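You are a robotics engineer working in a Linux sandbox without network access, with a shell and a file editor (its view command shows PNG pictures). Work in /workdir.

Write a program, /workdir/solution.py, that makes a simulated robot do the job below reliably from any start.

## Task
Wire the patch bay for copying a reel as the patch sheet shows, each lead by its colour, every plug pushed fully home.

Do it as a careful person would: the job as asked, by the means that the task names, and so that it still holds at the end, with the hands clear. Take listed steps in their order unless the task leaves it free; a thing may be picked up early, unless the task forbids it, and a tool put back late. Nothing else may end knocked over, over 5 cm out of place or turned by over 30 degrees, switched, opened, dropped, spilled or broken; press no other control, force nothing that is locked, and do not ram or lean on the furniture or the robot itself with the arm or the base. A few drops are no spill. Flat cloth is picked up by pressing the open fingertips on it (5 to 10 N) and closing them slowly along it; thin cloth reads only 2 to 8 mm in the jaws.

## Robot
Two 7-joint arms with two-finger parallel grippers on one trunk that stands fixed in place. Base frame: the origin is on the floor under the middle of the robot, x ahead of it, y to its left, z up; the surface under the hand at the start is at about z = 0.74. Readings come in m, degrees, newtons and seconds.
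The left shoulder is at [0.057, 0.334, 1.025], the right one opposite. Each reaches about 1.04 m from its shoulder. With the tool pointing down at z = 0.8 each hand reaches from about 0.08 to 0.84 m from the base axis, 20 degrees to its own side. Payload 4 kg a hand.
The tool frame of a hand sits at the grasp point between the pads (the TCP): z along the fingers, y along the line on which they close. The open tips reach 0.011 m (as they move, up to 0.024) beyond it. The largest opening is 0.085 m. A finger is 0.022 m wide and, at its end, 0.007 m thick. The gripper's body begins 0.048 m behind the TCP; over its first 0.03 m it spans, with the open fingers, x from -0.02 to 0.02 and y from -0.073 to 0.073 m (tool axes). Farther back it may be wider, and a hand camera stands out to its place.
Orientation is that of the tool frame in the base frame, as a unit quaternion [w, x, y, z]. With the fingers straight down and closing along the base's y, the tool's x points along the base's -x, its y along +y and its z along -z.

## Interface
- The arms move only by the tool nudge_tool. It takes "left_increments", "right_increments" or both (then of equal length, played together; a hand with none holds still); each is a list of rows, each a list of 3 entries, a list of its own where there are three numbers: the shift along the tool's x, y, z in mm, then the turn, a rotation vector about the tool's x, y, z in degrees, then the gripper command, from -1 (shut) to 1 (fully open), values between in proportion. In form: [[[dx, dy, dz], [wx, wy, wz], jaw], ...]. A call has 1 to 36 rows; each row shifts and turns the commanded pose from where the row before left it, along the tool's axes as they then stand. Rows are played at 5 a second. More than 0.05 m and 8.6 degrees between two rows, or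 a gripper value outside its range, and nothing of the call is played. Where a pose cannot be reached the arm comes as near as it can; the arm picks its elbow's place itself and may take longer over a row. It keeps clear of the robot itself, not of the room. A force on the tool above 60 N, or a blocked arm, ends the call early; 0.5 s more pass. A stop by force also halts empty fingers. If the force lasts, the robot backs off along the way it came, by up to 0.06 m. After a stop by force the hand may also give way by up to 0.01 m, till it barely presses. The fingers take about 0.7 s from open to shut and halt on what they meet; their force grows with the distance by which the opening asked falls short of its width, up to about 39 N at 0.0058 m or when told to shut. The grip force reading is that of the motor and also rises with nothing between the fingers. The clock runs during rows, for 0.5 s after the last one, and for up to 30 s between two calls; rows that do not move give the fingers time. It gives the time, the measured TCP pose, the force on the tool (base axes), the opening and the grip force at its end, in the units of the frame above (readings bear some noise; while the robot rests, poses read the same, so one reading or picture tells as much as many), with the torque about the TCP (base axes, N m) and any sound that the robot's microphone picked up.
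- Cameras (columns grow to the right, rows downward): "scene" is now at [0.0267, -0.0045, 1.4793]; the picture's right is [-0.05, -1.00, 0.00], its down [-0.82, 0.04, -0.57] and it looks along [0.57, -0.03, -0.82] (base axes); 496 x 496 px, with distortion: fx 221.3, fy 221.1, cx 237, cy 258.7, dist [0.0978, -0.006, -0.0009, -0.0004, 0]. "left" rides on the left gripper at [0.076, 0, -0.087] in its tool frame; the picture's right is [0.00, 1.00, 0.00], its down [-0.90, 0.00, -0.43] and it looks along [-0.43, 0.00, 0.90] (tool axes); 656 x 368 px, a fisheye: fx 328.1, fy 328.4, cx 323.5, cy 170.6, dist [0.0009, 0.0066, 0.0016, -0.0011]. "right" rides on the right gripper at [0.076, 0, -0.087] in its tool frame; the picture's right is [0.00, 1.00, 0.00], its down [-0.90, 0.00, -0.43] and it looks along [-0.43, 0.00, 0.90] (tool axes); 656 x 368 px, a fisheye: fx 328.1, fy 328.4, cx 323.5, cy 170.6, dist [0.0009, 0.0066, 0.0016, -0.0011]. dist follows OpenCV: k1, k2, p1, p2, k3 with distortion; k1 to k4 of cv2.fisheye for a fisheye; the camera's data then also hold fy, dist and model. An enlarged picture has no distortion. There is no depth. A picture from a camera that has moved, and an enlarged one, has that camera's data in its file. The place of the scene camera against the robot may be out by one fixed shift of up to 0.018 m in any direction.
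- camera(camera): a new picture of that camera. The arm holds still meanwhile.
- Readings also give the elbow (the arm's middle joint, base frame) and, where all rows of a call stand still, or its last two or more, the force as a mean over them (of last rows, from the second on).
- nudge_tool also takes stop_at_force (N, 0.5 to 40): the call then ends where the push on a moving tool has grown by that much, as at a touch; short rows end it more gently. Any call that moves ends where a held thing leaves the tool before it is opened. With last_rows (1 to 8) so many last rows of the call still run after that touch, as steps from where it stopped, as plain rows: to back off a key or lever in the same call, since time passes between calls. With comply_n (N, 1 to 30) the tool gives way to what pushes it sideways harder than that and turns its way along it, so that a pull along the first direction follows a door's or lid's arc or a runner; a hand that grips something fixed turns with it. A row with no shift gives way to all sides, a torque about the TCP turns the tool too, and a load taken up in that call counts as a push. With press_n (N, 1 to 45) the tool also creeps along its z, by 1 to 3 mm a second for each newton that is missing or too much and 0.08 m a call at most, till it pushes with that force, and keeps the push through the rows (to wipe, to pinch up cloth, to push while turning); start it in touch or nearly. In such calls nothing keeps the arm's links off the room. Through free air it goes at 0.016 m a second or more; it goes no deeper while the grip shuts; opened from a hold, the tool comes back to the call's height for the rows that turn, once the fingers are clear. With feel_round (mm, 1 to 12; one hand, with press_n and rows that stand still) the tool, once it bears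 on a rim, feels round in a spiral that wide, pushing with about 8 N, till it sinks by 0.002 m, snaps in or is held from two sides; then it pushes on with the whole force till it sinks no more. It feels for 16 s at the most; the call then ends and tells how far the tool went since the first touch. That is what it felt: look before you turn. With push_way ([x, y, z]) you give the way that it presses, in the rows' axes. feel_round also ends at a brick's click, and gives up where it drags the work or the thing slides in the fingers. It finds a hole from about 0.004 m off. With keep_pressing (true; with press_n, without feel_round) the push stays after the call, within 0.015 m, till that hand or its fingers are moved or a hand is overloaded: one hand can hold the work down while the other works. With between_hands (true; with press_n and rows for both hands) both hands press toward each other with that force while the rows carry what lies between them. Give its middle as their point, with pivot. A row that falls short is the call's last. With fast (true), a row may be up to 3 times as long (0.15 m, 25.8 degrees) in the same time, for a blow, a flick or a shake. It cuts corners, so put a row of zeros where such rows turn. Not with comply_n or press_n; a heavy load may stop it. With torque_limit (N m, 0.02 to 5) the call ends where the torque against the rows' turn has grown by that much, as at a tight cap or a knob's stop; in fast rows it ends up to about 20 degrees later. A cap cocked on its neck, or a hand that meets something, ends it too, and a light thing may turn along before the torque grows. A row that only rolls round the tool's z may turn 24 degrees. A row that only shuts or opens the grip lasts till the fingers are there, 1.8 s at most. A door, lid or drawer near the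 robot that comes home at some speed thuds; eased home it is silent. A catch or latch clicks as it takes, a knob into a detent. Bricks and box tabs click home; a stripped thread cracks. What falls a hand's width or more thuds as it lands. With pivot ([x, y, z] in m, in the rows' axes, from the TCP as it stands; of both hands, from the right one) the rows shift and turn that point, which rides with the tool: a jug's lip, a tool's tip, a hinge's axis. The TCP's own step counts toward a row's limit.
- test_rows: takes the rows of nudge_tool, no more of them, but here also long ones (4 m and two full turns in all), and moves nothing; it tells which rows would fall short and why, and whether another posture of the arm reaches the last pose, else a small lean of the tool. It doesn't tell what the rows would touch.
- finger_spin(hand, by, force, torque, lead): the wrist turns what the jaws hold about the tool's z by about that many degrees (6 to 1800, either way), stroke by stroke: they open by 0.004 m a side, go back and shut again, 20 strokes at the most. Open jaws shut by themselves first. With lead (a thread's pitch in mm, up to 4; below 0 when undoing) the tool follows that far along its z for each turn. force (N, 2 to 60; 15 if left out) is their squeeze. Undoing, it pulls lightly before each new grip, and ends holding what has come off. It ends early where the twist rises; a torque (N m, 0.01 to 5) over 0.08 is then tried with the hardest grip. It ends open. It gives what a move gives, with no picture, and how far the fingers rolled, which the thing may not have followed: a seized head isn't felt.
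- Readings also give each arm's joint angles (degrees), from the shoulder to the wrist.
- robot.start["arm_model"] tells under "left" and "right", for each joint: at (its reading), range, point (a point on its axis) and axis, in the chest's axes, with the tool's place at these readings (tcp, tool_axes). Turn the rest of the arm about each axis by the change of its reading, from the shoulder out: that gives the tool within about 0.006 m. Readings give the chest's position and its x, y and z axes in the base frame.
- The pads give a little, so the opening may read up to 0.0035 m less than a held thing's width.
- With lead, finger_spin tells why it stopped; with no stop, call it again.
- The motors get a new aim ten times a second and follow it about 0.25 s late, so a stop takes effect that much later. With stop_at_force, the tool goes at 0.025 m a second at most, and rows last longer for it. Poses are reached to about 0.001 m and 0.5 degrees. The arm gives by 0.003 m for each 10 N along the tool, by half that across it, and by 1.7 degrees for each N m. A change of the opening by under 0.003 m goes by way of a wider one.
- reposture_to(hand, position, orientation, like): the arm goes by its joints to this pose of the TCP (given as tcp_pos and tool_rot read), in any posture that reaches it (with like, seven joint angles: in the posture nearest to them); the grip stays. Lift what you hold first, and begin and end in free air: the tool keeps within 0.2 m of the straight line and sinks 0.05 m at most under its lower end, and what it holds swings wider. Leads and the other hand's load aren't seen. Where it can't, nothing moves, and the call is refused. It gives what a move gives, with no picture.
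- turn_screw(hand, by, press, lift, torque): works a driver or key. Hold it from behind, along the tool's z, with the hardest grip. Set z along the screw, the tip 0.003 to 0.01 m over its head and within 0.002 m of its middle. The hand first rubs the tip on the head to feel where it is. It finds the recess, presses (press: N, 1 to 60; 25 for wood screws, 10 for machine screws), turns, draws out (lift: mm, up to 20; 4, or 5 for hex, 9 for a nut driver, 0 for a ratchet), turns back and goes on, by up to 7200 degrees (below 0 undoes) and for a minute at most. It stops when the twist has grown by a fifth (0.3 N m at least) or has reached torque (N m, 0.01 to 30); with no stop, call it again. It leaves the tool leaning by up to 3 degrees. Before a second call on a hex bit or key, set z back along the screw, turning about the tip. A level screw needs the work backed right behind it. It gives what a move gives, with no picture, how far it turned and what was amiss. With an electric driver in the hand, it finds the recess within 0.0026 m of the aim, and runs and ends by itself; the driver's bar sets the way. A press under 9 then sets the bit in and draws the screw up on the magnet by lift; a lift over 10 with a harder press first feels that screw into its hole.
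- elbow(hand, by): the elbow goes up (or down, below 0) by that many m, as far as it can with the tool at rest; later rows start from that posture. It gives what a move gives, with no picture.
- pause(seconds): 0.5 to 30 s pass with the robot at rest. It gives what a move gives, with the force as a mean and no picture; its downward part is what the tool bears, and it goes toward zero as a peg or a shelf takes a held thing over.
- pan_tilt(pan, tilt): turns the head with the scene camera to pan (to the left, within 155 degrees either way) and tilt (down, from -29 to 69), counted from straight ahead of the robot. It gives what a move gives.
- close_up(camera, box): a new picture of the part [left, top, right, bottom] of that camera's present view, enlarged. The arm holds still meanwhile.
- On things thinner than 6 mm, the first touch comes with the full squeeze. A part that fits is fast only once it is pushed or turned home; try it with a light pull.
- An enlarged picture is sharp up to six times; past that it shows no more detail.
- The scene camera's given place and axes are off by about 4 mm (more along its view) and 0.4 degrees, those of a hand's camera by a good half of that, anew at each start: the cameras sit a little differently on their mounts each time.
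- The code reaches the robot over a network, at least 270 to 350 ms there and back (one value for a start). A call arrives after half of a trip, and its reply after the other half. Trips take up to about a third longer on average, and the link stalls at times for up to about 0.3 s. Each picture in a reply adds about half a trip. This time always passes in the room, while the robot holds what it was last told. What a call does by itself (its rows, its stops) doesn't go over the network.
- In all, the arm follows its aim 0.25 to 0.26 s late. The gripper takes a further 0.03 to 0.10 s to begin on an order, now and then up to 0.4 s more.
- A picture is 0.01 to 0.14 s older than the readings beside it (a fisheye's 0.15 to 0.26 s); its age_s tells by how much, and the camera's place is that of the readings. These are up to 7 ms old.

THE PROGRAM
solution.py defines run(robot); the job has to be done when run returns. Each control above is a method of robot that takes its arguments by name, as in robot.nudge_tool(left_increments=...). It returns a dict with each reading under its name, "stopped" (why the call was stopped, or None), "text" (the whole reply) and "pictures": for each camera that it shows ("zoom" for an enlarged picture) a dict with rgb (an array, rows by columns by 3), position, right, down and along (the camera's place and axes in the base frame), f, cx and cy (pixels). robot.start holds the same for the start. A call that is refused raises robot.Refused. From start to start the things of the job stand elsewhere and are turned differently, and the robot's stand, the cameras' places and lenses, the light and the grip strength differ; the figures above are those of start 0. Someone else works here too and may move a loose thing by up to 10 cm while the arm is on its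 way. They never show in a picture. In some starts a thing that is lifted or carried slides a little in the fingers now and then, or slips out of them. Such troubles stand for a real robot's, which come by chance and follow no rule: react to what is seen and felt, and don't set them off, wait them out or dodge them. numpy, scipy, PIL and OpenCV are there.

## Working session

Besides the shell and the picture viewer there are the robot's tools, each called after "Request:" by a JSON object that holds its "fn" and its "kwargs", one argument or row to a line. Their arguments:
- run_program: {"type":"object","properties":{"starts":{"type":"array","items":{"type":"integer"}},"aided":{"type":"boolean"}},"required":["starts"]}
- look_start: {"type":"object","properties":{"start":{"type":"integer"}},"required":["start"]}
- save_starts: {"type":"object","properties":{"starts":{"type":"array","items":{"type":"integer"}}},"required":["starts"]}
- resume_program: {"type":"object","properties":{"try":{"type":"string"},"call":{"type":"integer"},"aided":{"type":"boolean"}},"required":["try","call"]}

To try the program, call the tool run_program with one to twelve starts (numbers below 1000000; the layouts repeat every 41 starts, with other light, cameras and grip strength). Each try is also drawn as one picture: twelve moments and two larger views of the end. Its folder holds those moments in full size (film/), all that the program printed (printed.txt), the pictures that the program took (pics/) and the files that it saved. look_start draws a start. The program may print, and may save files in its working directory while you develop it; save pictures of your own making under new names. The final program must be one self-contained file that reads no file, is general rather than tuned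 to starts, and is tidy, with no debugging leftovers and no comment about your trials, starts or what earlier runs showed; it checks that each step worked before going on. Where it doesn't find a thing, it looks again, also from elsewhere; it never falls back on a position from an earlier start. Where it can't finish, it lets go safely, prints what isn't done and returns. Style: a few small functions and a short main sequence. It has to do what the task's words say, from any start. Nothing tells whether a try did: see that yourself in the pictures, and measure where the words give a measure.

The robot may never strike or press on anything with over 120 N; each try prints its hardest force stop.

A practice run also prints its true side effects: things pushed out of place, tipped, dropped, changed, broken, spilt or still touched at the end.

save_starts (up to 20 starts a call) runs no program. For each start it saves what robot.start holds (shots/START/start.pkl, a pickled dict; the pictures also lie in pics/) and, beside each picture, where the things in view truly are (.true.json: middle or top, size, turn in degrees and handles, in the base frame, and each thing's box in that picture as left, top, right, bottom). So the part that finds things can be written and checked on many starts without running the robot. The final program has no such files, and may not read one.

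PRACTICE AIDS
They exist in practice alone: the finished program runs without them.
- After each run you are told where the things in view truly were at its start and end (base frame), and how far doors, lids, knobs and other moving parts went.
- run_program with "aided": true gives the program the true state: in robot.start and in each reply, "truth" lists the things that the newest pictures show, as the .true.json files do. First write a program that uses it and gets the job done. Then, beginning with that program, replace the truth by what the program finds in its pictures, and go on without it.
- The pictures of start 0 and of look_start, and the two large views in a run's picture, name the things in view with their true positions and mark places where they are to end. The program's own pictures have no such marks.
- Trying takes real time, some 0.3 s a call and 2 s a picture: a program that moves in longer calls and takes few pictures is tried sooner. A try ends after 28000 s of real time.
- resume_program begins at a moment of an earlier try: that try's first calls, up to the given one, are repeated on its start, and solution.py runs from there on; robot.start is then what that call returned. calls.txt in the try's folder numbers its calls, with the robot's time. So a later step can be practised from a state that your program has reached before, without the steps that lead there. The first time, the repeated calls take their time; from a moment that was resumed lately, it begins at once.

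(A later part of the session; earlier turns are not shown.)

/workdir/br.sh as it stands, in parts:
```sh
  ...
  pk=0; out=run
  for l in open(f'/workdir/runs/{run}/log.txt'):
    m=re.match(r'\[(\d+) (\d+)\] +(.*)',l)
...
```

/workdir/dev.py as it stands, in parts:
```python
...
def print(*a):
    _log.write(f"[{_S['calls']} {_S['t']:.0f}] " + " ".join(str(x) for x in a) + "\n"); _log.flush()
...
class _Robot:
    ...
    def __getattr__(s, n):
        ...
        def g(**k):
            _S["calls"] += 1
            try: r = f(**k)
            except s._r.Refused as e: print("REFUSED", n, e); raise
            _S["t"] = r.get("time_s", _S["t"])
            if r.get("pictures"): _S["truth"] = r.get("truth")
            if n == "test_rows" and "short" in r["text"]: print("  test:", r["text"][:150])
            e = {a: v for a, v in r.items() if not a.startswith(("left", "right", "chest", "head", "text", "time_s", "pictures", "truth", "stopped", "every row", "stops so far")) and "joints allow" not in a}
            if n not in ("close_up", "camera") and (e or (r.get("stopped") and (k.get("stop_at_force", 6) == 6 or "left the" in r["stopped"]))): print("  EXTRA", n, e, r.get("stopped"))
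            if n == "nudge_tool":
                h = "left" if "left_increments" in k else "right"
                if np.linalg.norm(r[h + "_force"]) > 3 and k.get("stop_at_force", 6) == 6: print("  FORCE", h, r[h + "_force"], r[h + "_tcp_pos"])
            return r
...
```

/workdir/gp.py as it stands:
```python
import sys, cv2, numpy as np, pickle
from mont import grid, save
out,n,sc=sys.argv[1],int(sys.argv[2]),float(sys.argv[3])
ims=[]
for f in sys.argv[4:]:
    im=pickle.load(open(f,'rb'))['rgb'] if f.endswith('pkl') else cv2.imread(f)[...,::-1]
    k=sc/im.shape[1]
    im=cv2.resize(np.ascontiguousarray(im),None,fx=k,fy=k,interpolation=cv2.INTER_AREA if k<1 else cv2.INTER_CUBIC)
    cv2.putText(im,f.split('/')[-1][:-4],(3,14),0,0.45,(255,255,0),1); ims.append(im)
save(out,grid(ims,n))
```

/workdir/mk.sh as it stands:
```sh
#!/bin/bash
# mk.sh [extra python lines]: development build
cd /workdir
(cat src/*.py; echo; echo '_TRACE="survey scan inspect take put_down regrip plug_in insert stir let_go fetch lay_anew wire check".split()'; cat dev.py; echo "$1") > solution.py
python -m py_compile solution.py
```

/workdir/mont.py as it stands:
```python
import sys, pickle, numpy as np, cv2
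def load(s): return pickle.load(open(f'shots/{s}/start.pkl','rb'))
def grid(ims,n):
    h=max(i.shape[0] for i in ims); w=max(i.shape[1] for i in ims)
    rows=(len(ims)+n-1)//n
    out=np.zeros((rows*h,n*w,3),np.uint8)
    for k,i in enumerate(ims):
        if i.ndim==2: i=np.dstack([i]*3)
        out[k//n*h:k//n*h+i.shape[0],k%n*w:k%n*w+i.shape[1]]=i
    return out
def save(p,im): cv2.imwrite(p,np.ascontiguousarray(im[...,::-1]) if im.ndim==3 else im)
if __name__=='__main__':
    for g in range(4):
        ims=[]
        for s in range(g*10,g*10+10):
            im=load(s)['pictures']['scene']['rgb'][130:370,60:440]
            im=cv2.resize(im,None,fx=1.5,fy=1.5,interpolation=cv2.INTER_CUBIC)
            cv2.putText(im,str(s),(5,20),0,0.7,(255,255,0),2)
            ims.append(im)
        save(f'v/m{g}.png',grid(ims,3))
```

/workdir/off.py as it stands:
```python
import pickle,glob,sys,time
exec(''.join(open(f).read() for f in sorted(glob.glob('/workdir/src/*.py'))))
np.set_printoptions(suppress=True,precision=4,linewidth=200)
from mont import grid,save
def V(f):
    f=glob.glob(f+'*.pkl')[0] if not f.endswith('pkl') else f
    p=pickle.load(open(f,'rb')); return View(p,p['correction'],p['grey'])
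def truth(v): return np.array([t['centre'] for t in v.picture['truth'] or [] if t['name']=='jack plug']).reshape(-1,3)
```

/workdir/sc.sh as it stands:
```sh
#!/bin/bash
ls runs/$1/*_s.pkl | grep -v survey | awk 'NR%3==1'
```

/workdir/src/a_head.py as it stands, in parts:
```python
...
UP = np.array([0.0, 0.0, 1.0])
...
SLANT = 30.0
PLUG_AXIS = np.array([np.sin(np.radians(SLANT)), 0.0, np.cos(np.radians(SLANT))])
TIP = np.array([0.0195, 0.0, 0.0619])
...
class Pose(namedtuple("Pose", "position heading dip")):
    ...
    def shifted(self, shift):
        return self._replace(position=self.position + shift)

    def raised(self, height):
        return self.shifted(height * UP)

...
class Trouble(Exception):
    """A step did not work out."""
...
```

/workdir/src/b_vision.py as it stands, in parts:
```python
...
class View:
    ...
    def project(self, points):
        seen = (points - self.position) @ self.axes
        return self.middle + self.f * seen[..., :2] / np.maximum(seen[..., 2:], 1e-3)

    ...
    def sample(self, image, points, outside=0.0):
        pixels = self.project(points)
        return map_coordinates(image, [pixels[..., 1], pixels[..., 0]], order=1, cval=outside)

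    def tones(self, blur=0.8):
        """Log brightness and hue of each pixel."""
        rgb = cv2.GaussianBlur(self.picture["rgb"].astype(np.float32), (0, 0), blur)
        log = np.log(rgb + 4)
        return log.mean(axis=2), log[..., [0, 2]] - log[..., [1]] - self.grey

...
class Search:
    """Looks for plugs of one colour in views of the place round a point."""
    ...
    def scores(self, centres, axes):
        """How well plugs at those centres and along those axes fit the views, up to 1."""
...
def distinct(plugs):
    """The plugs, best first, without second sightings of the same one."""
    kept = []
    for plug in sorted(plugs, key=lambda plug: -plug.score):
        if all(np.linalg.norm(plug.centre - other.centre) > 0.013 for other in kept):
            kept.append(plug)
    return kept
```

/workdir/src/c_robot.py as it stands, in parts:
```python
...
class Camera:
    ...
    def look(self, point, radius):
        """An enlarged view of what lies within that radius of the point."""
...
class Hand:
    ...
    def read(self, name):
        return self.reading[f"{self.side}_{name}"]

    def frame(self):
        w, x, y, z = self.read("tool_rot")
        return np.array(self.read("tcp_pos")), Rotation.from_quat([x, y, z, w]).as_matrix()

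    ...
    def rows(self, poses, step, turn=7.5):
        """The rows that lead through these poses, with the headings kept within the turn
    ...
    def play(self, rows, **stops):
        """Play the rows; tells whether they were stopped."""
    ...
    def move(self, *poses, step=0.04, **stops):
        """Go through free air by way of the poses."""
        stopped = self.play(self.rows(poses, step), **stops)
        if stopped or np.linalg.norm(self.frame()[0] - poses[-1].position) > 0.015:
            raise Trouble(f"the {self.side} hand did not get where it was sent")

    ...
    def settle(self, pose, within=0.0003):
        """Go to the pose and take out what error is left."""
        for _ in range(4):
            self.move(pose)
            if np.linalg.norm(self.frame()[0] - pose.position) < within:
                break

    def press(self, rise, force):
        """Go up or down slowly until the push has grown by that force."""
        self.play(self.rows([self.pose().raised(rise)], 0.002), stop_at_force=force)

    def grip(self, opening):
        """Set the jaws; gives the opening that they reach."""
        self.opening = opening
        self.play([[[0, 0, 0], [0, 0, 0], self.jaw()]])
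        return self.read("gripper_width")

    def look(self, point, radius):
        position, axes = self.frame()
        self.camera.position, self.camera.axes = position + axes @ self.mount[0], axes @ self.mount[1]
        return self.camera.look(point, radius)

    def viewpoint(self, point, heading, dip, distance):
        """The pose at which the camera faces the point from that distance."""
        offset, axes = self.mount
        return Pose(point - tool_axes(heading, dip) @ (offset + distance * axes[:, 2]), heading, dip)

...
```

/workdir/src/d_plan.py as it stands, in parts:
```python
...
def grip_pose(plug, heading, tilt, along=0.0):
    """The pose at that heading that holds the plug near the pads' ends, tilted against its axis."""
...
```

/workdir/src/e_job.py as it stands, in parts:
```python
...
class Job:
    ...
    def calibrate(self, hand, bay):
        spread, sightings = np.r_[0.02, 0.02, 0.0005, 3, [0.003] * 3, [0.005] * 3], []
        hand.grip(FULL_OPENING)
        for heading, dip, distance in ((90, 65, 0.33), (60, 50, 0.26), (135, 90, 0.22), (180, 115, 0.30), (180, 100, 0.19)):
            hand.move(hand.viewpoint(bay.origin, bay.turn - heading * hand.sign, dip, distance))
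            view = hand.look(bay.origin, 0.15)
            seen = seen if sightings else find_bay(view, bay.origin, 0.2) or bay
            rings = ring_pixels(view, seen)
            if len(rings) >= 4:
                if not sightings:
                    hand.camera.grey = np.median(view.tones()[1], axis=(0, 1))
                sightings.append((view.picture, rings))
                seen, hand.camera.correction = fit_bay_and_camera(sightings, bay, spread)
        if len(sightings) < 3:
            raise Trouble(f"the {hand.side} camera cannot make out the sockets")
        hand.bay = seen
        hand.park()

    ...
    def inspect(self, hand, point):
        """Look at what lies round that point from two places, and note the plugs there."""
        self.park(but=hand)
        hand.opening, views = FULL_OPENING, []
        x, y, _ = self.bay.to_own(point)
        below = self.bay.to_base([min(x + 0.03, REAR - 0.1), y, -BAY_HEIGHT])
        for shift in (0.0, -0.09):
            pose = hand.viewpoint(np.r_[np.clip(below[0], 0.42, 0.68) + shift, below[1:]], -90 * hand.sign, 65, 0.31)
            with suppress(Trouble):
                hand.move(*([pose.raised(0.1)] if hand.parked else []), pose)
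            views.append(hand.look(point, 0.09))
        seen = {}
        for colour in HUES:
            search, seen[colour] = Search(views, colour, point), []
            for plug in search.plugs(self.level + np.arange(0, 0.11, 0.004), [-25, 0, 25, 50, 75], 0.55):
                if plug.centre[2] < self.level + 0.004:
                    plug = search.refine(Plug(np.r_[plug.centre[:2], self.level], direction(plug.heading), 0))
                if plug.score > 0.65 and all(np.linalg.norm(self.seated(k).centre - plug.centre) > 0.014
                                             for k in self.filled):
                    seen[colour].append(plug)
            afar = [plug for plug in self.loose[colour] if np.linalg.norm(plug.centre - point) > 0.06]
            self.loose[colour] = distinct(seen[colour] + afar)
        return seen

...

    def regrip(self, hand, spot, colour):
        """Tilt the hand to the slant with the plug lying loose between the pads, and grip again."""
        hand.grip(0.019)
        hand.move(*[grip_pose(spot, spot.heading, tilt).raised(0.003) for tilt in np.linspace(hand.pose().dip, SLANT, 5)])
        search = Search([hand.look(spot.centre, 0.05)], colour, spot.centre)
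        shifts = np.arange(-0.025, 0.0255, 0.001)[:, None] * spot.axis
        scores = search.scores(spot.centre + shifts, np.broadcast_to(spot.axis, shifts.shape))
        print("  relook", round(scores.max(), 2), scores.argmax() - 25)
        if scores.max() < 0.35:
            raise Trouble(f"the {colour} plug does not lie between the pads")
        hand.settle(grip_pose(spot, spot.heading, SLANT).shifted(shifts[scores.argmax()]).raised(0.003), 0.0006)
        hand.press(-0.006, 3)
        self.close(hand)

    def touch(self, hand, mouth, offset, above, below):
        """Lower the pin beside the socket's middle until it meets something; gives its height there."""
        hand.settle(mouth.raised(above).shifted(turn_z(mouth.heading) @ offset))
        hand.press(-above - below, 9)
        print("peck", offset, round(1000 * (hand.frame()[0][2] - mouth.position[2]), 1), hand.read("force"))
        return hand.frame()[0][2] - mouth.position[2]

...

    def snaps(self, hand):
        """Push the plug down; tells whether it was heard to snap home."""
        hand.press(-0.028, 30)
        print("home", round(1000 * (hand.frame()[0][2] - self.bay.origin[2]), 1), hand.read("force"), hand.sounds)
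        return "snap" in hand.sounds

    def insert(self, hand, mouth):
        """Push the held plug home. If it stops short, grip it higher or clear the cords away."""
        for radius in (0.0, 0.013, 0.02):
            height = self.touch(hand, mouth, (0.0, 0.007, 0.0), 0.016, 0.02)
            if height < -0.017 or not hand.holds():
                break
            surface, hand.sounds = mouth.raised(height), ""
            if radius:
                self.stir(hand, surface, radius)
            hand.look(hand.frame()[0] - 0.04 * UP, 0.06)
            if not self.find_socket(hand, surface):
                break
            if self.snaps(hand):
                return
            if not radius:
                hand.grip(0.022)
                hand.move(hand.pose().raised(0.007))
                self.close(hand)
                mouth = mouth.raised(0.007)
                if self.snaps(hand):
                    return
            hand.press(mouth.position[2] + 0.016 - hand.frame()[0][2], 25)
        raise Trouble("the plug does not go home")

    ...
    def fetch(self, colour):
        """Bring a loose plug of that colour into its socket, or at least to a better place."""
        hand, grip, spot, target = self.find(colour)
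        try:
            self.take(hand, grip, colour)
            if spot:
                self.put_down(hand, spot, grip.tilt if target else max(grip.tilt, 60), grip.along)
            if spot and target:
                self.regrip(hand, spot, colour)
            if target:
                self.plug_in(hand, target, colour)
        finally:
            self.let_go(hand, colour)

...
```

View /workdir/v/a.png

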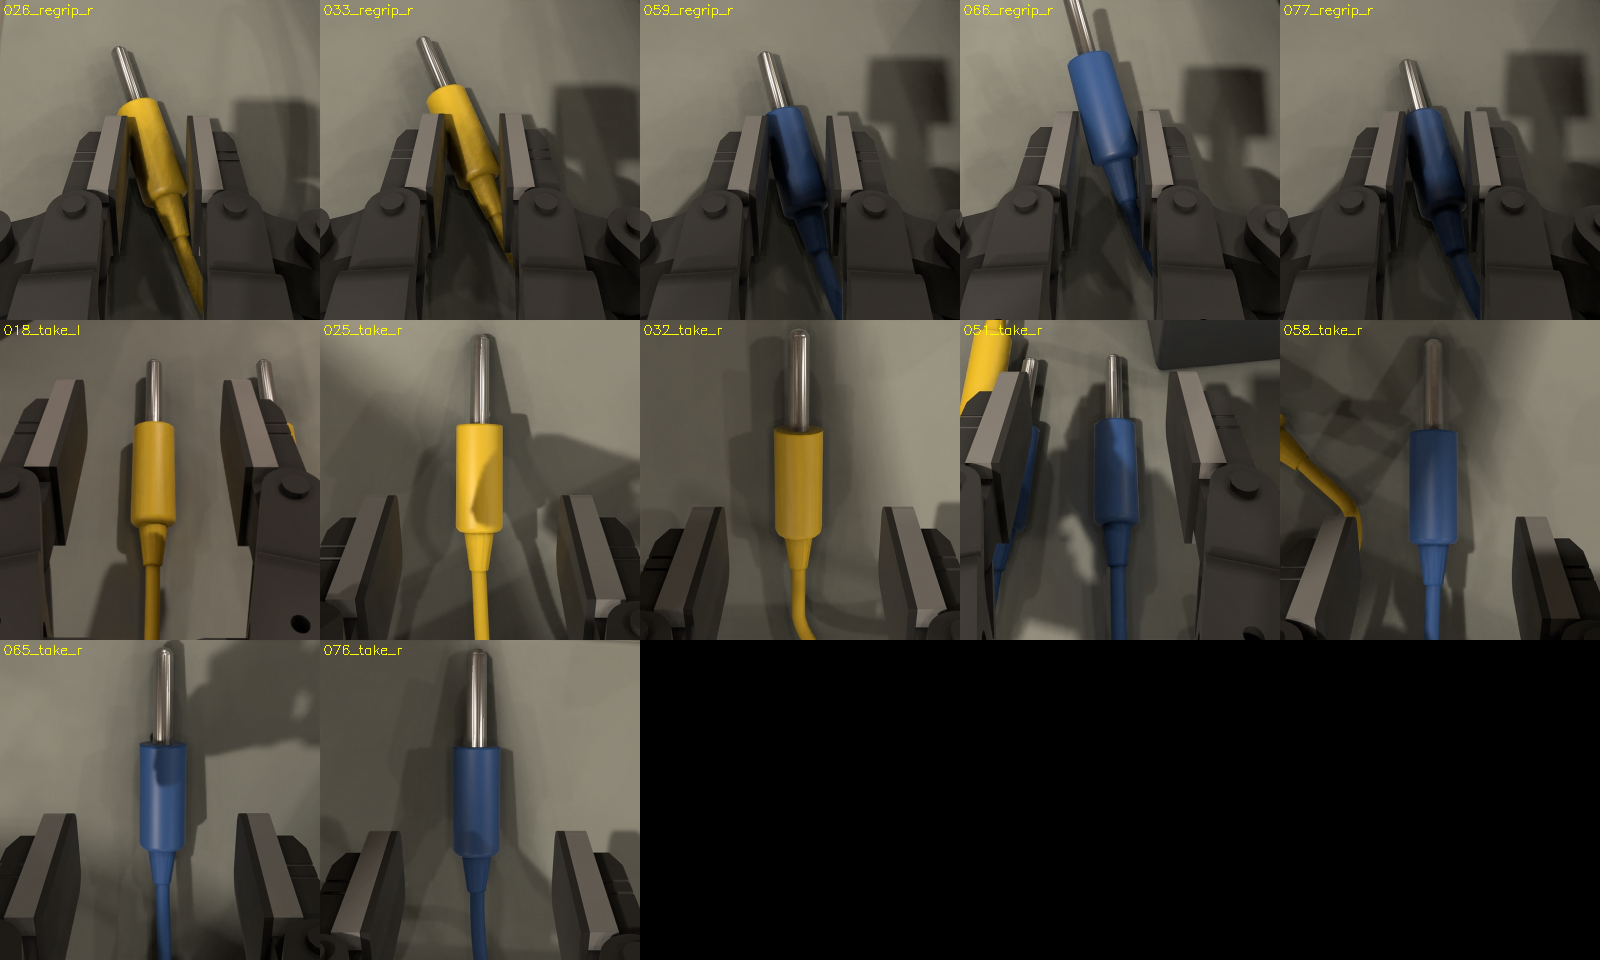

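```bash
cd /workdir; awk '/lay_anew/{c++} c==1' runs/019_start0/log.txt | head -30 | cut -c1-200; cat > t3.py <<'E'
from off import *
import re
ims=[]
for run in sorted(glob.glob('runs/017_start*'))+sorted(glob.glob('runs/018_start*')):
    colour=None; last=''
    for l in open(run+'/log.txt'):
        m=re.search(r'> (take|regrip|catch).*(red|blue|yellow|green|white)\]',l)
        if m: colour=m.group(2)
        m=re.search(r'pic (\S+_(take|regrip)_[lr])',l)
        if m and re.search(r'grip \w+ 0.0 .* d(29|30|31)\)',last):
            v=V(run+'/'+m.group(1)+'.pkl'); side='left' if m.group(1)[-1]=='l' else 'right'
            pos,ax=v.picture['frames'][side]
            c=pos+ax@(TIP-0.047*PLUG_AXIS); a=ax@PLUG_AXIS
            sh=np.arange(-0.025,0.0255,0.001)[:,None]*a
            sc=Search([v],colour,c).scores(c+sh,np.broadcast_to(a,sh.shape))
            im=v.picture['rgb'].copy(); k=sc.argmax()
            for e in (-1,1):
                p=v.project(c+sh[k]+e*0.017*a); cv2.circle(im,tuple(p.astype(int)),6,(255,0,255),-1)
            im=cv2.resize(im,(160,160),interpolation=cv2.INTER_AREA); cv2.putText(im,f"{k-25} {sc.max():.2f}",(3,14),0,0.5,(255,255,0),1); ims.append(im)
        last=l
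print(len(ims)); save('v/a.png',grid(ims[:60],10))
E
python t3.py
```

```text
[149 250] > lay_anew [yellow]
[152 262]   grip right 0.0 0.0147 38.7 ([ 0.5088 -0.1584  0.8286] h-180 d120) [0.3, -0.3, -0.3] [  2  38 -40 125 100  38  59]
[153 267]   EXTRA nudge_tool {'heard': 'pop'} None
[154 283] > plug_in [right, T(11 h180), yellow]
[157 304] > insert [right, ([ 0.5096 -0.1595  0.8547] h180 d120)]
[162 311] peck (0.0, 0.007, 0.0) 3.8 [0.0, -0.4, 1.8]
[163 311]   pic 037_insert_r
[169 319] peck (0.0, 0.0, 0.0) -9.9 [-0.4, 2.3, 2.9]
[170 323] home 43.1 [-8.1, -0.1, 26.2] 
[171 325]   grip right 0.022 0.0222 0.0 ([ 0.5088 -0.159   0.8325] h-180 d121) [0.8, -0.3, -0.3] [ 26  31  -6 127 106  19  48]
[173 328]   grip right 0.0 0.015 38.5 ([ 0.5107 -0.1587  0.8259] h-180 d120) [-0.6, 2.0, 0.7] [ 27  32  -4 125 102  18  52]
[174 331] home 36.4 [-0.5, 2.3, 2.2] 
[180 345] peck (0.0, 0.007, 0.0) -11.1 [-0.3, -0.1, 0.6]
[180 345] > stir [right, ([ 0.5096 -0.1595  0.8506] h180 d120), 0.013]
[182 352]   pic 038_insert_r
[188 360] peck (0.0, 0.0, 0.0) -9.7 [2.5, 0.4, 2.2]
[189 364]   EXTRA nudge_tool {'heard': 'snap'} None
[189 364] home 31.7 [-5.2, -3.4, 21.3] snap
[189 364] > let_go [right, yellow]
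[190 366]   grip right 0.026 0.0262 0.1 ([ 0.5103 -0.1584  0.8203] h180 d121) [-0.4, 0.3, -0.1] [ 26  33  -6 126 109  19  44]
[191 367] > scan []
[194 374]   pic 039_scan_s
[195 374]   pic 040_scan_s
[196 374]   pic 041_scan_s
[196 374] > fetch [yellow]
[196 374] > inspect [left, [ 0.4154 -0.1921  0.7461]]
[198 381]   pic 042_inspect_l
[200 383]   pic 043_inspect_l
[200 383] < inspect {blue: [P([ 0.458  -0.2313  0.7461] h84 d-0 s0.98 e[0, -1, -2]), P([ 0.4225 -0.2285  0.7461] h80 d-0 s0.95 e[0, -1, -1])], yellow: [P([ 0.4136 -0.1908  0.7461] h-100 d-0 s0.94 e[0,
[200 383] > inspect [right, [ 0.4154 -0.1921  0.7461]]
56
```

View /workdir/v/a.png

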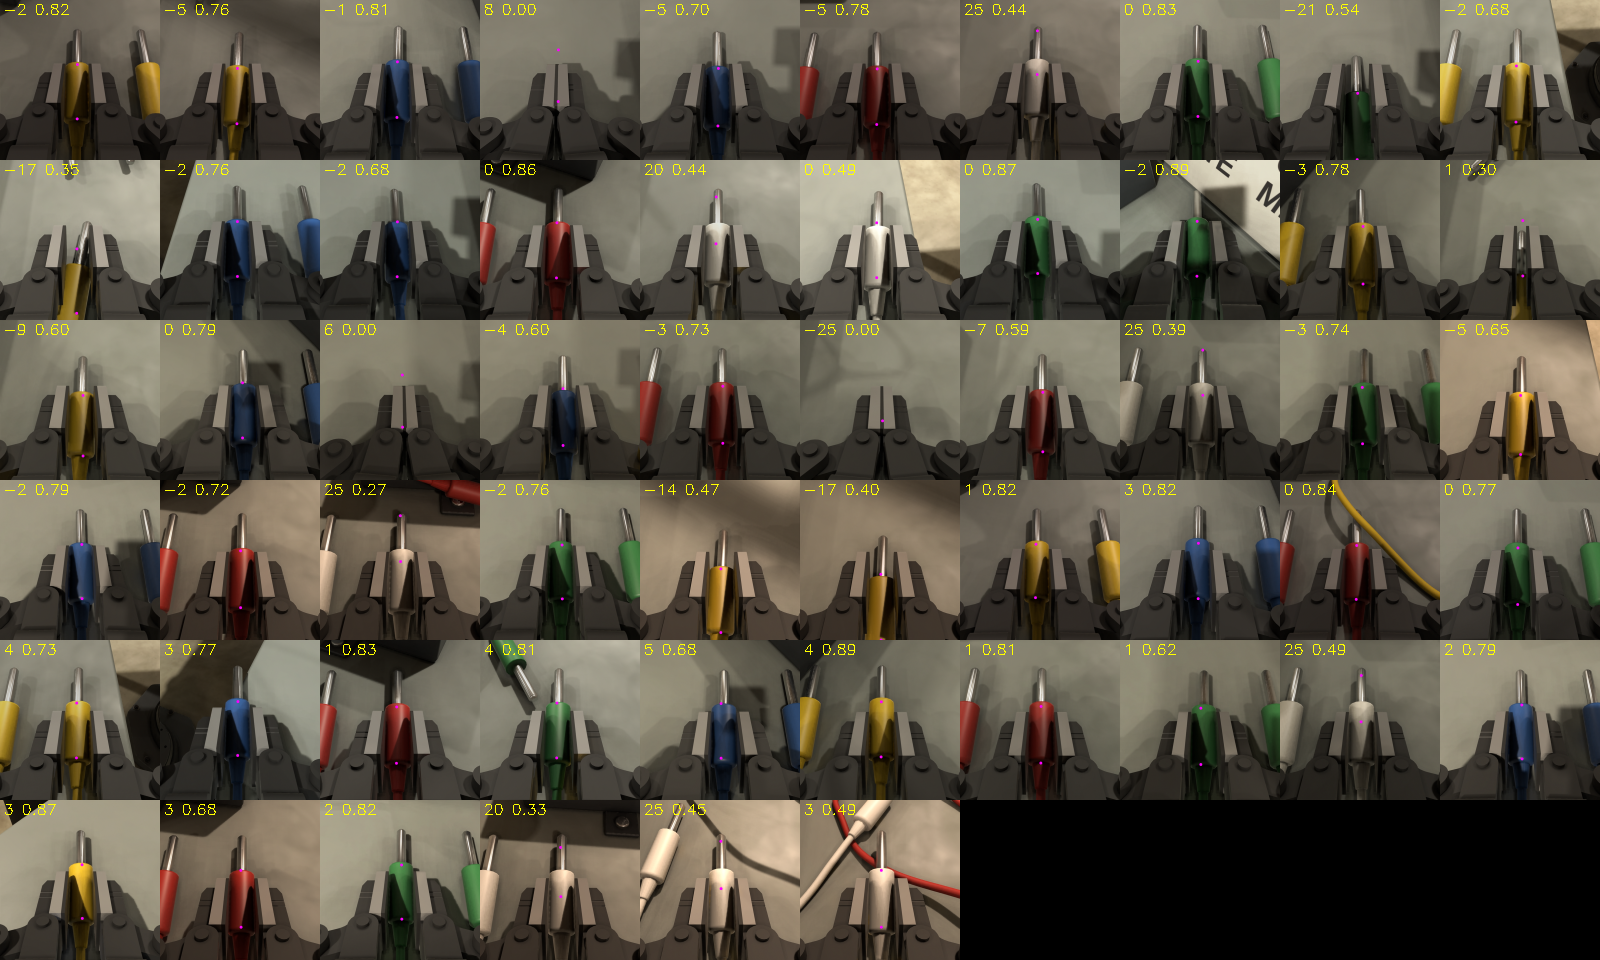

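```bash
cd /workdir; cat >> src/b_vision.py <<'E'
def pin_end(view, tip, axis, side):
    """How far a pin that lies along the axis ends beyond that tip, or None if there is none."""
    along, across = np.arange(-0.034, 0.032, 0.001), np.arange(-0.0045, 0.0046, 0.0005)
    patch = view.sample(view.tones()[0], tip + along[:, None, None] * axis + across[:, None] * side, 5.0)
    streaks = np.minimum(np.abs(np.diff(patch, 2, axis=1)).mean(axis=1), 0.08)
    drop = np.convolve(streaks, np.r_[[-1 / 6] * 6, [1 / 8] * 8], "valid")
    return along[drop.argmax() + 7] if drop.max() > 0.02 else None
E
python - <<'E'
s=open('/workdir/src/b_vision.py').read().replace("    return kept\n\n\n\ndef pin_end","    return kept\n\n\ndef pin_end").replace("    return kept\n\ndef pin_end","    return kept\n\n\ndef pin_end").replace("    return kept\ndef pin_end","    return kept\n\n\ndef pin_end")
open('/workdir/src/b_vision.py','w').write(s)
t=open('/workdir/t3.py').read()
a=t.index("            for e in (-1,1):"); b=t.index("        last=l")
t=t[:a]+'''            tip=pos+ax@TIP; e=pin_end(v,tip,a,ax[:,1])
            if e is not None: cv2.circle(im,tuple(v.project(tip+e*a).astype(int)),6,(255,0,255),-1)
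            im=cv2.resize(im,(160,160),interpolation=cv2.INTER_AREA); cv2.putText(im,f"{k-25} | {'-' if e is None else round(1000*e)}",(3,14),0,0.5,(255,255,0),1); ims.append(im)
'''+t[b:]
open('/workdir/t3.py','w').write(t)
E
python t3.py
```

```text
56
```

View /workdir/v/a.png

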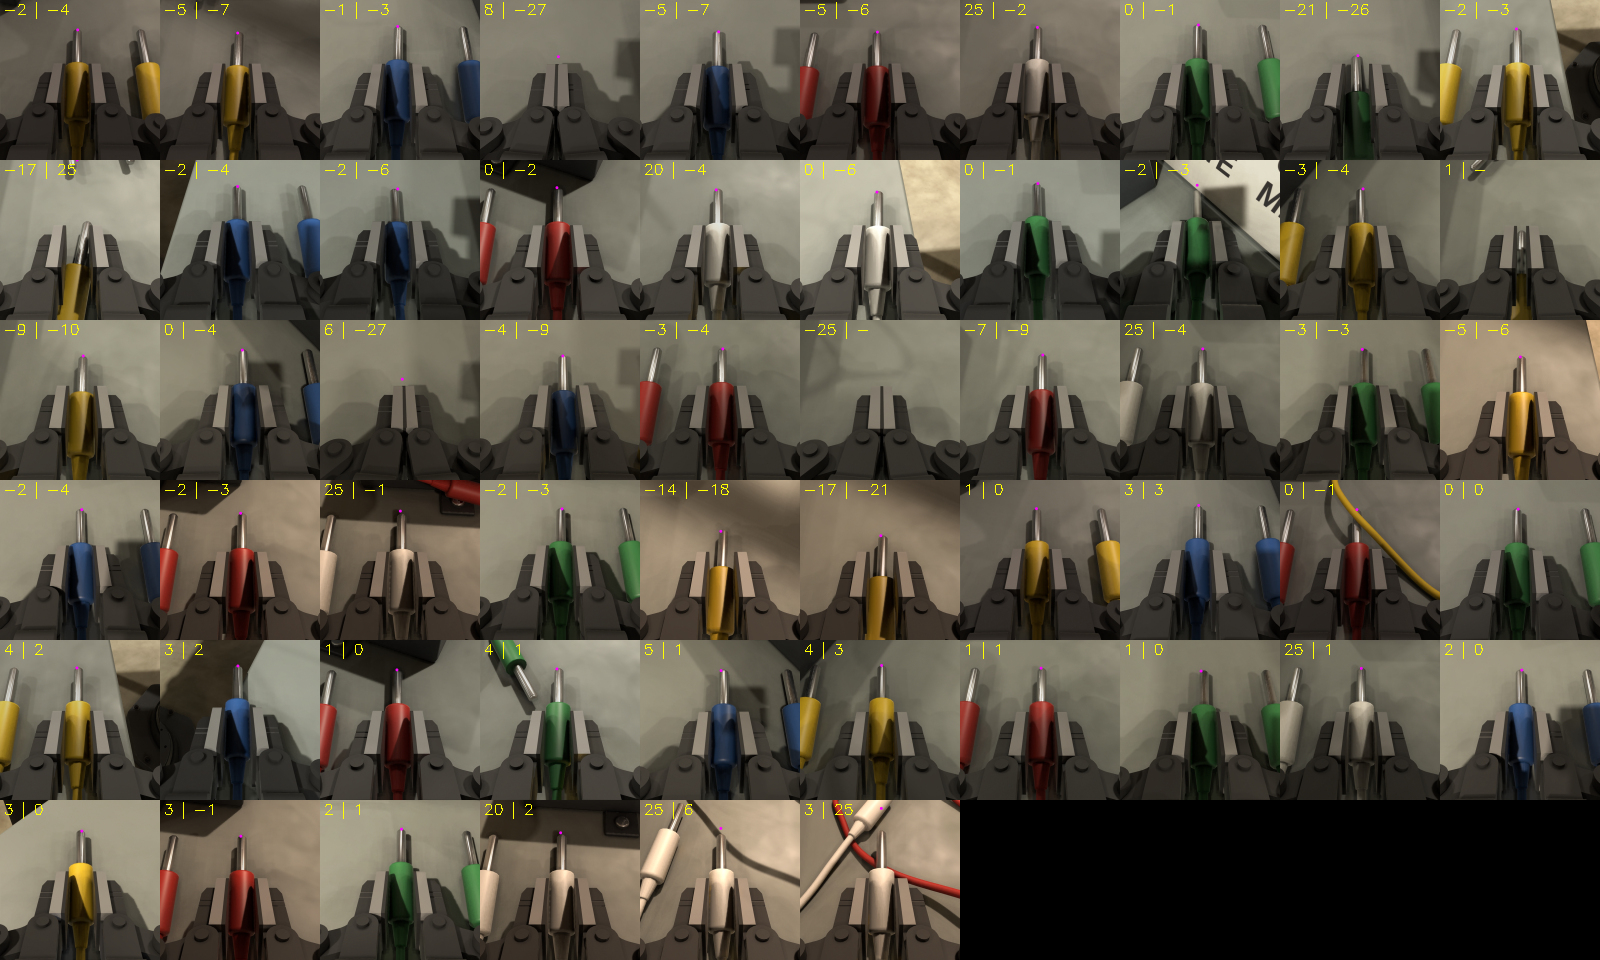

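```bash
cd /workdir; python - <<'E'
s=open('src/b_vision.py').read()
s=s[:s.index("def pin_end")]+'''def pin_end(view, tip, axis, side):
    """How far beyond that tip the streaky image of a pin that lies along the axis ends."""
    along, across = np.arange(-0.03, 0.026, 0.001), np.arange(-0.0045, 0.0046, 0.0005)
    patch = view.sample(view.tones()[0], tip + along[:, None, None] * axis + across[:, None] * side, 5.0)
    streaks = np.minimum(np.abs(np.diff(patch, 2, axis=1)).mean(axis=1), 0.08)
    return along[np.cumsum(streaks - 0.5 * np.percentile(streaks, 85)).argmax()] + 0.001
'''
open('src/b_vision.py','w').write(s)

s=open('src/e_job.py').read()
a=s.index("    def regrip("); b=s.index("    def touch(")
s=s[:a]+'''    def regrip(self, hand, spot):
        """Tilt the hand to the slant with the plug lying loose between the pads, and grip
        again until the pin stands out by the right length."""
        hand.grip(0.018)
        slanted = [grip_pose(spot, spot.heading, tilt).raised(0.0015) for tilt in np.linspace(hand.pose().dip, SLANT, 5)]
        hand.move(*slanted)
        pose = slanted[-1]
        for _ in range(4):
            hand.settle(pose, 0.0006)
            hand.press(-0.005, 3)
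            width = hand.grip(0.0)
            position, axes = hand.frame()
            tip = position + axes @ TIP
            excess = pin_end(hand.look(tip - 0.012 * spot.axis, 0.05), tip, axes @ PLUG_AXIS, axes[:, 1])
            print("NOTE excess", round(1000 * excess))
            if 0.013 < width < 0.0165 and -0.004 < excess < 0.005:
                return
            if width < 0.003:
                break
            hand.grip(0.018)
            pose = pose.shifted(excess * spot.axis)
        hand.grip(0.026)
        raise Trouble("the plug does not lie well between the pads")

'''+s[b:]
s=s.replace("self.regrip(hand, spot, colour)","self.regrip(hand, spot)")
a=s.index("    def snaps("); b=s.index("    def insert(")
s=s[:a]+'''    def snaps(self, hand):
        """Push the plug down in steps, giving way sideways; tells whether it snapped home."""
        hand.press(-0.012, 9)
        for _ in range(10):
            force = np.array(hand.read("force"))
            if force[2] > (18 if "snap" in hand.sounds else 32):
                break
            hand.nudge(np.r_[0.00015 * force[:2], -0.004])
            print("  push", round(1000 * (hand.frame()[0][2] - self.bay.origin[2]), 1), hand.read("force"), hand.sounds)
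        print("home", round(1000 * (hand.frame()[0][2] - self.bay.origin[2]), 1), hand.read("force"), hand.sounds)
        hand.nudge(0.00025 * max(hand.read("force")[2], 0) * UP)
        return "snap" in hand.sounds

'''+s[b:]
s=s.replace("hand.move(hand.pose().raised(0.007))","hand.settle(hand.pose().raised(0.007), 0.0006)")
s=s.replace('''            hand.move(hand.viewpoint(bay.origin, bay.turn - heading * hand.sign, dip, distance))
''','''            with suppress(Trouble):
                hand.move(hand.viewpoint(bay.origin, bay.turn - heading * hand.sign, dip, distance))
''').replace("(135, 90, 0.22)","(135, 100, 0.22)")
open('src/e_job.py','w').write(s)
s=open('src/c_robot.py').read()
s=s.replace('''    def grip(self, opening):''','''    def nudge(self, shift):
        self.play(self.rows([self.pose().shifted(shift)], 0.005))

    def grip(self, opening):''')
open('src/c_robot.py','w').write(s)
d=open('dev.py').read()
d=d.replace('''if np.linalg.norm(r[h + "_force"]) > 3 and k.get("stop_at_force", 6) == 6:''','''if np.linalg.norm(r[h + "_force"]) > 4 and k.get("stop_at_force", 6) == 6 and _S["tag"] != "insert":''')
open('dev.py','w').write(d)
t=open('t3.py').read().replace("ims.append(im)","ims.append(im); print(f'{k-25}|{round(1000*e)}',end=' ')")
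open('t3.py','w').write(t)
E
python t3.py; ./mk.sh
```

```text
-2|-3 -5|-6 -1|-2 8|23 -5|-6 -5|-5 25|-1 0|0 -21|24 -2|-2 -17|-29 -2|-3 -2|-5 0|-1 20|-3 0|-5 0|0 -2|-2 -3|-3 1|24 -9|-9 0|-3 6|25 -4|-8 -3|-3 -25|24 -7|-8 25|-4 -3|-2 -5|-5 -2|-3 -2|-2 25|0 -2|-2 -14|-17 -17|-20 1|1 3|3 0|0 0|1 4|3 3|3 1|1 4|2 5|2 4|4 1|2 1|1 25|2 2|1 3|1 3|0 2|2 20|3 25|7 3|26 56
```

Request:
{"fn": "run_program", "kwargs": {
  "starts": [5,22],
  "aided": true
}}

```text
start 5: the program ran to its end; ended at 1428 s after 1083 calls; force stops 0; side effects: none; picture: runs/020_start5/film.png
truly, at the start (base frame, m): patch lead middle [0.666, 0.377, 0.743]; jack plug middle [0.617, 0.256, 0.747], turned 153.0 degrees; jack plug middle [0.66, 0.246, 0.747], turned 86.0 degrees; patch lead middle [0.477, -0.358, 0.742]; jack plug middle [0.532, -0.239, 0.747], turned -34.0 degrees; jack plug middle [0.568, -0.264, 0.747], turned -34.0 degrees; patch lead middle [0.578, 0.155, 0.743]; jack plug middle [0.555, 0.027, 0.747], turned 154.0 degrees; jack plug middle [0.598, 0.026, 0.747], turned 158.0 degrees; patch lead middle [0.67, -0.447, 0.743]; jack plug middle [0.686, -0.316, 0.747], turned 150.0 degrees; jack plug middle [0.728, -0.329, 0.747], turned 71.0 degrees; patch lead middle [0.795, 0.378, 0.743]; jack plug middle [0.755, 0.253, 0.747], turned 73.0 degrees; jack plug middle [0.798, 0.247, 0.747], turned 155.0 degrees
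truly, at the end (base frame, m): patch lead middle [0.672, 0.14, 0.782]; jack plug middle [0.735, 0.077, 0.798], turned 177.0 degrees; jack plug middle [0.512, 0.077, 0.748], turned -46.0 degrees; patch lead middle [0.741, -0.029, 0.828]; jack plug middle [0.675, -0.017, 0.798], turned 6.0 degrees; jack plug middle [0.735, -0.018, 0.798], turned -66.0 degrees; patch lead middle [0.591, 0.041, 0.743]; jack plug middle [0.524, -0.073, 0.748], turned -29.0 degrees; jack plug middle [0.613, -0.094, 0.748], turned 167.0 degrees; patch lead middle [0.673, -0.043, 0.844]; jack plug middle [0.735, -0.111, 0.798], turned -1.0 degrees; jack plug middle [0.675, 0.077, 0.798], turned -26.0 degrees; patch lead middle [0.795, 0.378, 0.743]; jack plug middle [0.755, 0.253, 0.747], turned 73.0 degrees; jack plug middle [0.798, 0.247, 0.747], turned 155.0 degrees

start 22: the program ran to its end; ended at 1827 s after 1056 calls; force stops 0; side effects: dub plug green out on the floor; picture: runs/020_start22/film.png
truly, at the start (base frame, m): patch lead middle [0.513, 0.305, 0.743]; jack plug middle [0.493, 0.175, 0.747], turned 166.0 degrees; jack plug middle [0.537, 0.176, 0.747], turned 108.0 degrees; patch lead middle [0.35, -0.301, 0.743]; jack plug middle [0.394, -0.178, 0.747], turned 4.0 degrees; jack plug middle [0.433, -0.199, 0.747], turned 128.0 degrees; patch lead middle [0.428, 0.089, 0.743]; jack plug middle [0.427, -0.042, 0.747], turned 154.0 degrees; jack plug middle [0.47, -0.035, 0.747], turned 171.0 degrees; patch lead middle [0.454, -0.478, 0.743]; jack plug middle [0.476, -0.348, 0.747], turned 148.0 degrees; jack plug middle [0.517, -0.363, 0.747], turned 69.0 degrees; patch lead middle [0.633, 0.268, 0.743]; jack plug middle [0.604, 0.141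, 0.747], turned 79.0 degrees; jack plug middle [0.648, 0.139, 0.747], turned 161.0 degrees; return box leaflet middle [0.781, 0.15, 0.873], turned 90.0 degrees
truly, at the end (base frame, m): patch lead middle [0.534, -0.055, 0.828]; jack plug middle [0.525, -0.162, 0.798], turned 179.0 degrees; jack plug middle [0.585, 0.027, 0.798], turned -122.0 degrees; patch lead middle [0.547, -0.031, 0.827]; jack plug middle [0.525, -0.067, 0.798], turned -10.0 degrees; jack plug middle [0.585, -0.068, 0.798], turned -41.0 degrees; patch lead middle [0.43, 0.089, 0.743]; jack plug middle [0.429, -0.043, 0.748], turned 41.0 degrees; jack plug middle [0.47, -0.035, 0.748], turned 112.0 degrees; patch lead middle [0.249, -0.092, 0.032]; jack plug middle [0.286, -0.251, 0.008], turned -116.0 degrees; jack plug middle [0.149, 0.07, 0.053], turned 42.0 degrees; patch lead middle [0.554, -0.104, 0.83]; jack plug middle [0.525, -0.021, 0.798], turned 168.0 degrees; jack plug middle [0.585, -0.208, 0.798], turned -144.0 degrees
```

```bash
cd /workdir; ./br.sh 020_start5,020_start22 | cut -c1-1200; grep -h "test:" runs/020_start5/log.txt | sed 's/^[^ ]* [^ ]* *//; s/[0-9.]* m and [0-9.]* degrees//; s/rows\? [0-9, to]*//g' | cut -c1-110 | sort | uniq -c | sort -rn | head
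```

```text
020_start5 | @17 t27 SHORT left ([ 0.6678 -0.0437 0.9024] h-116 d86) for ([ 0.6707 -0.0644 0.8966] h-136 d100) [ 29 75 -3
@41 t69 blue | @54 take r h55 s0.98 t30 | to 8 h180 | p2 home 34.4 snap | @110 take r h-133 s0.98 t80 | put_down | regrip | @129 t221 NOTE excess 5 | @134 t226 NOTE excess 4 | to 2 h180 | p2 home 36.5 snap
@163 t278 yellow | @230 take l h-91 s0.97 t80 | put_down | @320 take l h-123 s0.92 t80 | put_down | @404 take l h-120 s0.89 t80 | put_down | @500 take l h-122 s0.89 t80 | put_down | @596 take l h-122 s0.90 t80 | put_down
@611 t625 red | @626 take l h-103 s0.98 t30 | to 0 h-180 | p3 home 32.9 snap | @679 take l h151 s0.97 t80 | put_down | regrip | @696 t775 NOTE excess 7 | @704 t784 NOTE excess 8 | @709 t789 NOTE excess 3 | to 10 h-180 | p11 home 29.7  | @798 t916 Not done: the left hand has no clean grip on the plug | @807 t933 Not done: no red plug can be found that a hand can grip | lay_anew | @816  {'heard': 'pop'} None | to 0 h-180 | p3 home 34.9 snap | @863 take l h164 s0.96 t80 | put_down | regrip | @879 t1087 NOTE excess 6 | @881  {} stopped in row 1 (left hand): the held thing left the tool | @881 t1090 SHORT left ([0.5195 0.108 0.7626] h-82 d30) for ([0.5191 0.1089 0.7627] h-82 d30) [-45 89 -65 107 31 | @883 t1093 Not done: the left hand did not get where it was sent
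@888 t1100 green | @902 take r h73 s0.97 t30 | to 4 h180 | p2 home 32.4 snap | @953 take r h-115 s0.99 t80 | put_down | regrip | @972 t1243 NOTE excess 5 | @979 t1251 NOTE excess 3 | to 6 h180 | p6 home 28.8 snap
@1032 t1336 white | @1036 t1344 Not done: no white plug can be found that a hand can grip | @1045 t1360 Not done: no white plug can be found that a hand can grip | @1054 t1375 Not done: no white plug can be found that a hand can grip | @1069 t1404 Not done: no white plug can be found that a hand can grip | @1078 t1419 Not done: no white plug can be found that a hand can grip | @1083 t1426 FILLED 5
020_start22
@41 t66 blue | @53 take r h61 s0.98 t80 | put_down | regrip | @69 t108 NOTE excess 5 | @74 t113 NOTE excess 3 | to 8 h180 | p2 home 34.9 snap | @110 take l h-113 s0.98 t80 a0.012 | put_down | regrip | @126 t214 NOTE excess 10 | @133 t222 NOTE excess 11 | @141 t230 NOTE excess 12 | @147 t236 NOTE excess 10 | @151 t242 Not done: the plug does not lie well between the pads | @168 take l h-95 s0.99 t80 | put_down | regrip | @186 t297 NOTE excess 5 | @194 t305 NOTE excess 4 | to 2 h-180 | p2 home 35.9 snap
@219 t351 yellow | @241 t402 Not done: no yellow plug can be found that a hand can grip | @268 t462 Not done: no yellow plug can be found that a hand can grip | @295 t523 Not done: no yellow plug can be found that a hand can grip | @322 t583 Not done: no yellow plug can be found that a hand can grip | @349 t642 Not done: no yellow plug can be found that a hand can grip
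@354 t650 green | @367 take r h71 s0.98 t30 | to 6 h180 | p2 home 33.8  | p0 home 39.4  | stir | p2 home 39.0  | stir | p2 home 38.9  | put_down | @461 t844 Not done: the plug does not go home | @476 take r h77 s0.98 t30 | to 6 h180 | p2 home 36.6  | p0 home 40.9  | stir | p2 home 39.0  | stir | p2 home 39.1  | put_down | @566 t1036 Not done: the plug does not go home | @584 take r h44 s0.92 t80 | put_down | regrip | @600 t1087 NOTE excess -6 | @605 t1092 NOTE excess -7 | @613 t1101 NOTE excess -6 | @618 t1107 NOTE excess -6 | @622 t1112 Not done: the plug does not lie well between the pads | @640 take r h25 s0.94 t80 | put_down | regrip | @656 t1166 NOTE excess -7 | @662 t1172 NOTE excess -6 | @668 t1178 NOTE excess -7 | @674 t1185 NOTE excess -8 | @678 t1190 Not done: the plug does not lie well between the pads | @696 take r h22 s0.95 t80 | put_down | regrip | @712 t1248 NOTE excess -3 | to 6 h180 | p3 home 34.5  | p0 home 34.0  | stir | p4 home 27.3  | put_down | p1 @799 t1407 Not done: the plug does not go home
@804 t1420 red | @817 take l h-89 s0.98 t30 | to 10 h-180 | p2 home 33.7 snap | @868 take r h105 d8 s0.92 t72 | put_down | @877  {'heard': 'thud, thud'} None | regrip | @885 t1559 NOTE excess 13 | @891 t1565 NOTE excess 25 | @899 t1573 NOTE excess -29 | @904 t1579 NOTE excess -29 | @908 t1584 Not done: the plug does not lie well between the pads | @926 take r h93 s0.98 t30 | to 0 h180 | p2 home 33.9 snap
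@959 t1663 white | @972 take l h-93 s0.97 t30 | to 7 h-190 | p2 home 34.2 snap | @1022 take r h74 s0.93 t30 | to 5 h170 | p2 home 43.7 snap | @1056 t1825 FILLED 6
    302 test: left hand would fall short: (: joint 4 at its end (1 is at the shoulder); short by ; another posture of 
      2 test: right hand would fall short: (: joint 4 at its end (1 is at the shoulder); short by ; another posture of
      1 test: right hand would fall short: (: joint 6, 7 at its end (1 is at the shoulder); short by ; another posture
      1 test: left hand would fall short: (: joint 6, 7 at its end (1 is at the shoulder); short by ; another posture 
```

```bash
cd /workdir; grep "test:" runs/020_start5/log.txt | head -3 | cut -c1-220; awk '/> wire \[yellow/{c=1} c' runs/020_start22/log.txt | head -16 | cut -c1-330; awk '/> wire \[white/{c=1} c' runs/020_start5/log.txt | head -14 | cut -c1-330; awk '/> wire \[green/{c=1} c' runs/020_start22/log.txt | grep -E "peck|push|home|grip " | head -24 | cut -c1-160; python gp.py v/a.png 5 320 $(./sc.sh 020_start22 | awk 'NR<=5||NR>=9')
```

```text
[108 178]   test: right hand would fall short: row 2 (row 2: joint 6, 7 at its end (1 is at the shoulder); short by 0.003 m and 5.0 degrees; another posture of the arm 
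[176 287]   test: left hand would fall short: row 14, 15 (row 14: joint 4 at its end (1 is at the shoulder); short by 0.032 m and 21.0 degrees; another posture of the a
[177 287]   test: left hand would fall short: row 14, 15 (row 14: joint 4 at its end (1 is at the shoulder); short by 0.031 m and 21.0 degrees; another posture of the a
[219 351] > wire [yellow]
[219 351] > fetch [yellow]
[219 351] > inspect [left, [ 0.4253 -0.0343  0.7465]]
[221 357]   pic 044_inspect_l
[223 359]   pic 045_inspect_l
[223 359] < inspect {yellow: [P([ 0.4252 -0.034   0.7465] h-81 d-0 s0.98 e[1, -1, -2]), P([ 0.4689 -0.0269  0.7465] h-80 d-0 s0.92 e[1, -1, -2])]} cpu 1.7
[223 359] > inspect [right, [ 0.4253 -0.0343  0.7465]]
[227 371]   pic 046_inspect_r
[229 373]   pic 047_inspect_r
[229 373] < inspect {yellow: [P([ 0.4239 -0.0342  0.7465] h-81 d-0 s0.98 e[-1, -1, -2]), P([ 0.4674 -0.0276  0.7465] h-80 d-0 s0.70 e[-1, -1, -2])]} cpu 1.6
[229 373] > inspect [left, [ 0.4694 -0.0276  0.7465]]
[233 385]   pic 048_inspect_l
[235 387]   pic 049_inspect_l
[235 387] < inspect {yellow: [P([ 0.4249 -0.0341  0.7465] h-81 d-0 s0.98 e[0, -1, -2]), P([ 0.4685 -0.0272  0.7465] h-81 d-0 s0.91 e[0, -1, -2])]} cpu 2.2
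[235 387] > inspect [right, [ 0.4694 -0.0276  0.7465]]
[239 400]   pic 050_inspect_r
[1032 1336] > wire [white]
[1032 1336] > fetch [white]
[1032 1336] > inspect [right, [ 0.686  -0.1778  0.7472]]
[1034 1342]   pic 113_inspect_r
[1036 1344]   pic 114_inspect_r
[1036 1344] < inspect {green: [P([ 0.7429 -0.1044  0.7922] h45 d45 s0.67 e[12, 11, -12])]} cpu 2.0
[1036 1344] ! fetch no white plug can be found that a hand can grip
[1036 1344] Not done: no white plug can be found that a hand can grip
[1036 1344] > scan []
[1039 1351]   pic 115_scan_s
[1040 1351]   pic 116_scan_s
[1041 1351]   pic 117_scan_s
[1041 1351] > fetch [white]
[1041 1351] > inspect [right, [ 0.6861 -0.1779  0.7472]]
[375 674]   grip right 0.0 0.0148 28.6 ([ 0.4671 -0.3727  0.7616] h71 d30) [0.0, -0.2, 0.8] [-76  79 -52 105  -1  39 116]
[383 708] peck (0.0, 0.007, 0.0) -0.2 [-1.2, 0.6, 1.3]
[390 716] peck (0.0, 0.0, 0.0) -10.9 [0.9, -0.1, 2.4]
[392 719]   push 41.8 [-0.4, -0.6, 9.7] 
[393 720]   push 39.3 [-1.2, -1.2, 10.4] 
[394 721]   push 38.7 [-2.3, -1.8, 17.5] 
[395 722]   push 38.4 [-3.1, -2.5, 22.4] 
[396 723]   push 37.7 [-3.0, -3.1, 26.9] 
[397 724]   push 33.9 [-2.9, -3.4, 28.4] 
[398 725]   push 33.8 [-0.9, -3.8, 33.4] 
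[398 725] home 33.8 [-0.9, -3.8, 33.4] 
[400 728]   grip right 0.022 0.0213 0.0 ([0.5111 0.0264 0.8232] h-180 d121) [-1.4, -0.4, 1.0] [ 50  41  -2 103  62  28  76]
[404 732]   grip right 0.0 0.0149 28.4 ([0.5108 0.0263 0.8305] h180 d122) [-0.2, -0.2, 0.2] [ 49  40  -2 103  61  29  76]
[406 735]   push 41.3 [-1.6, -1.0, 6.5] 
[407 736]   push 41.2 [-3.6, -2.5, 12.9] 
[408 737]   push 39.9 [-2.8, -3.8, 16.3] 
[409 738]   push 39.8 [-3.4, -4.2, 23.3] 
[410 739]   push 39.7 [-4.3, -5.5, 29.1] 
[411 740]   push 39.4 [-4.7, -4.1, 33.0] 
[411 740] home 39.4 [-4.7, -4.1, 33.0] 
[418 755] peck (0.0, 0.007, 0.0) -5.4 [0.0, -0.2, 0.2]
[426 770] peck (0.0, 0.0, 0.0) -10.6 [2.4, 0.6, 2.7]
[428 773]   push 43.2 [1.0, -2.3, 9.1] 
[429 774]   push 40.8 [-0.2, -2.7, 12.1] 
```

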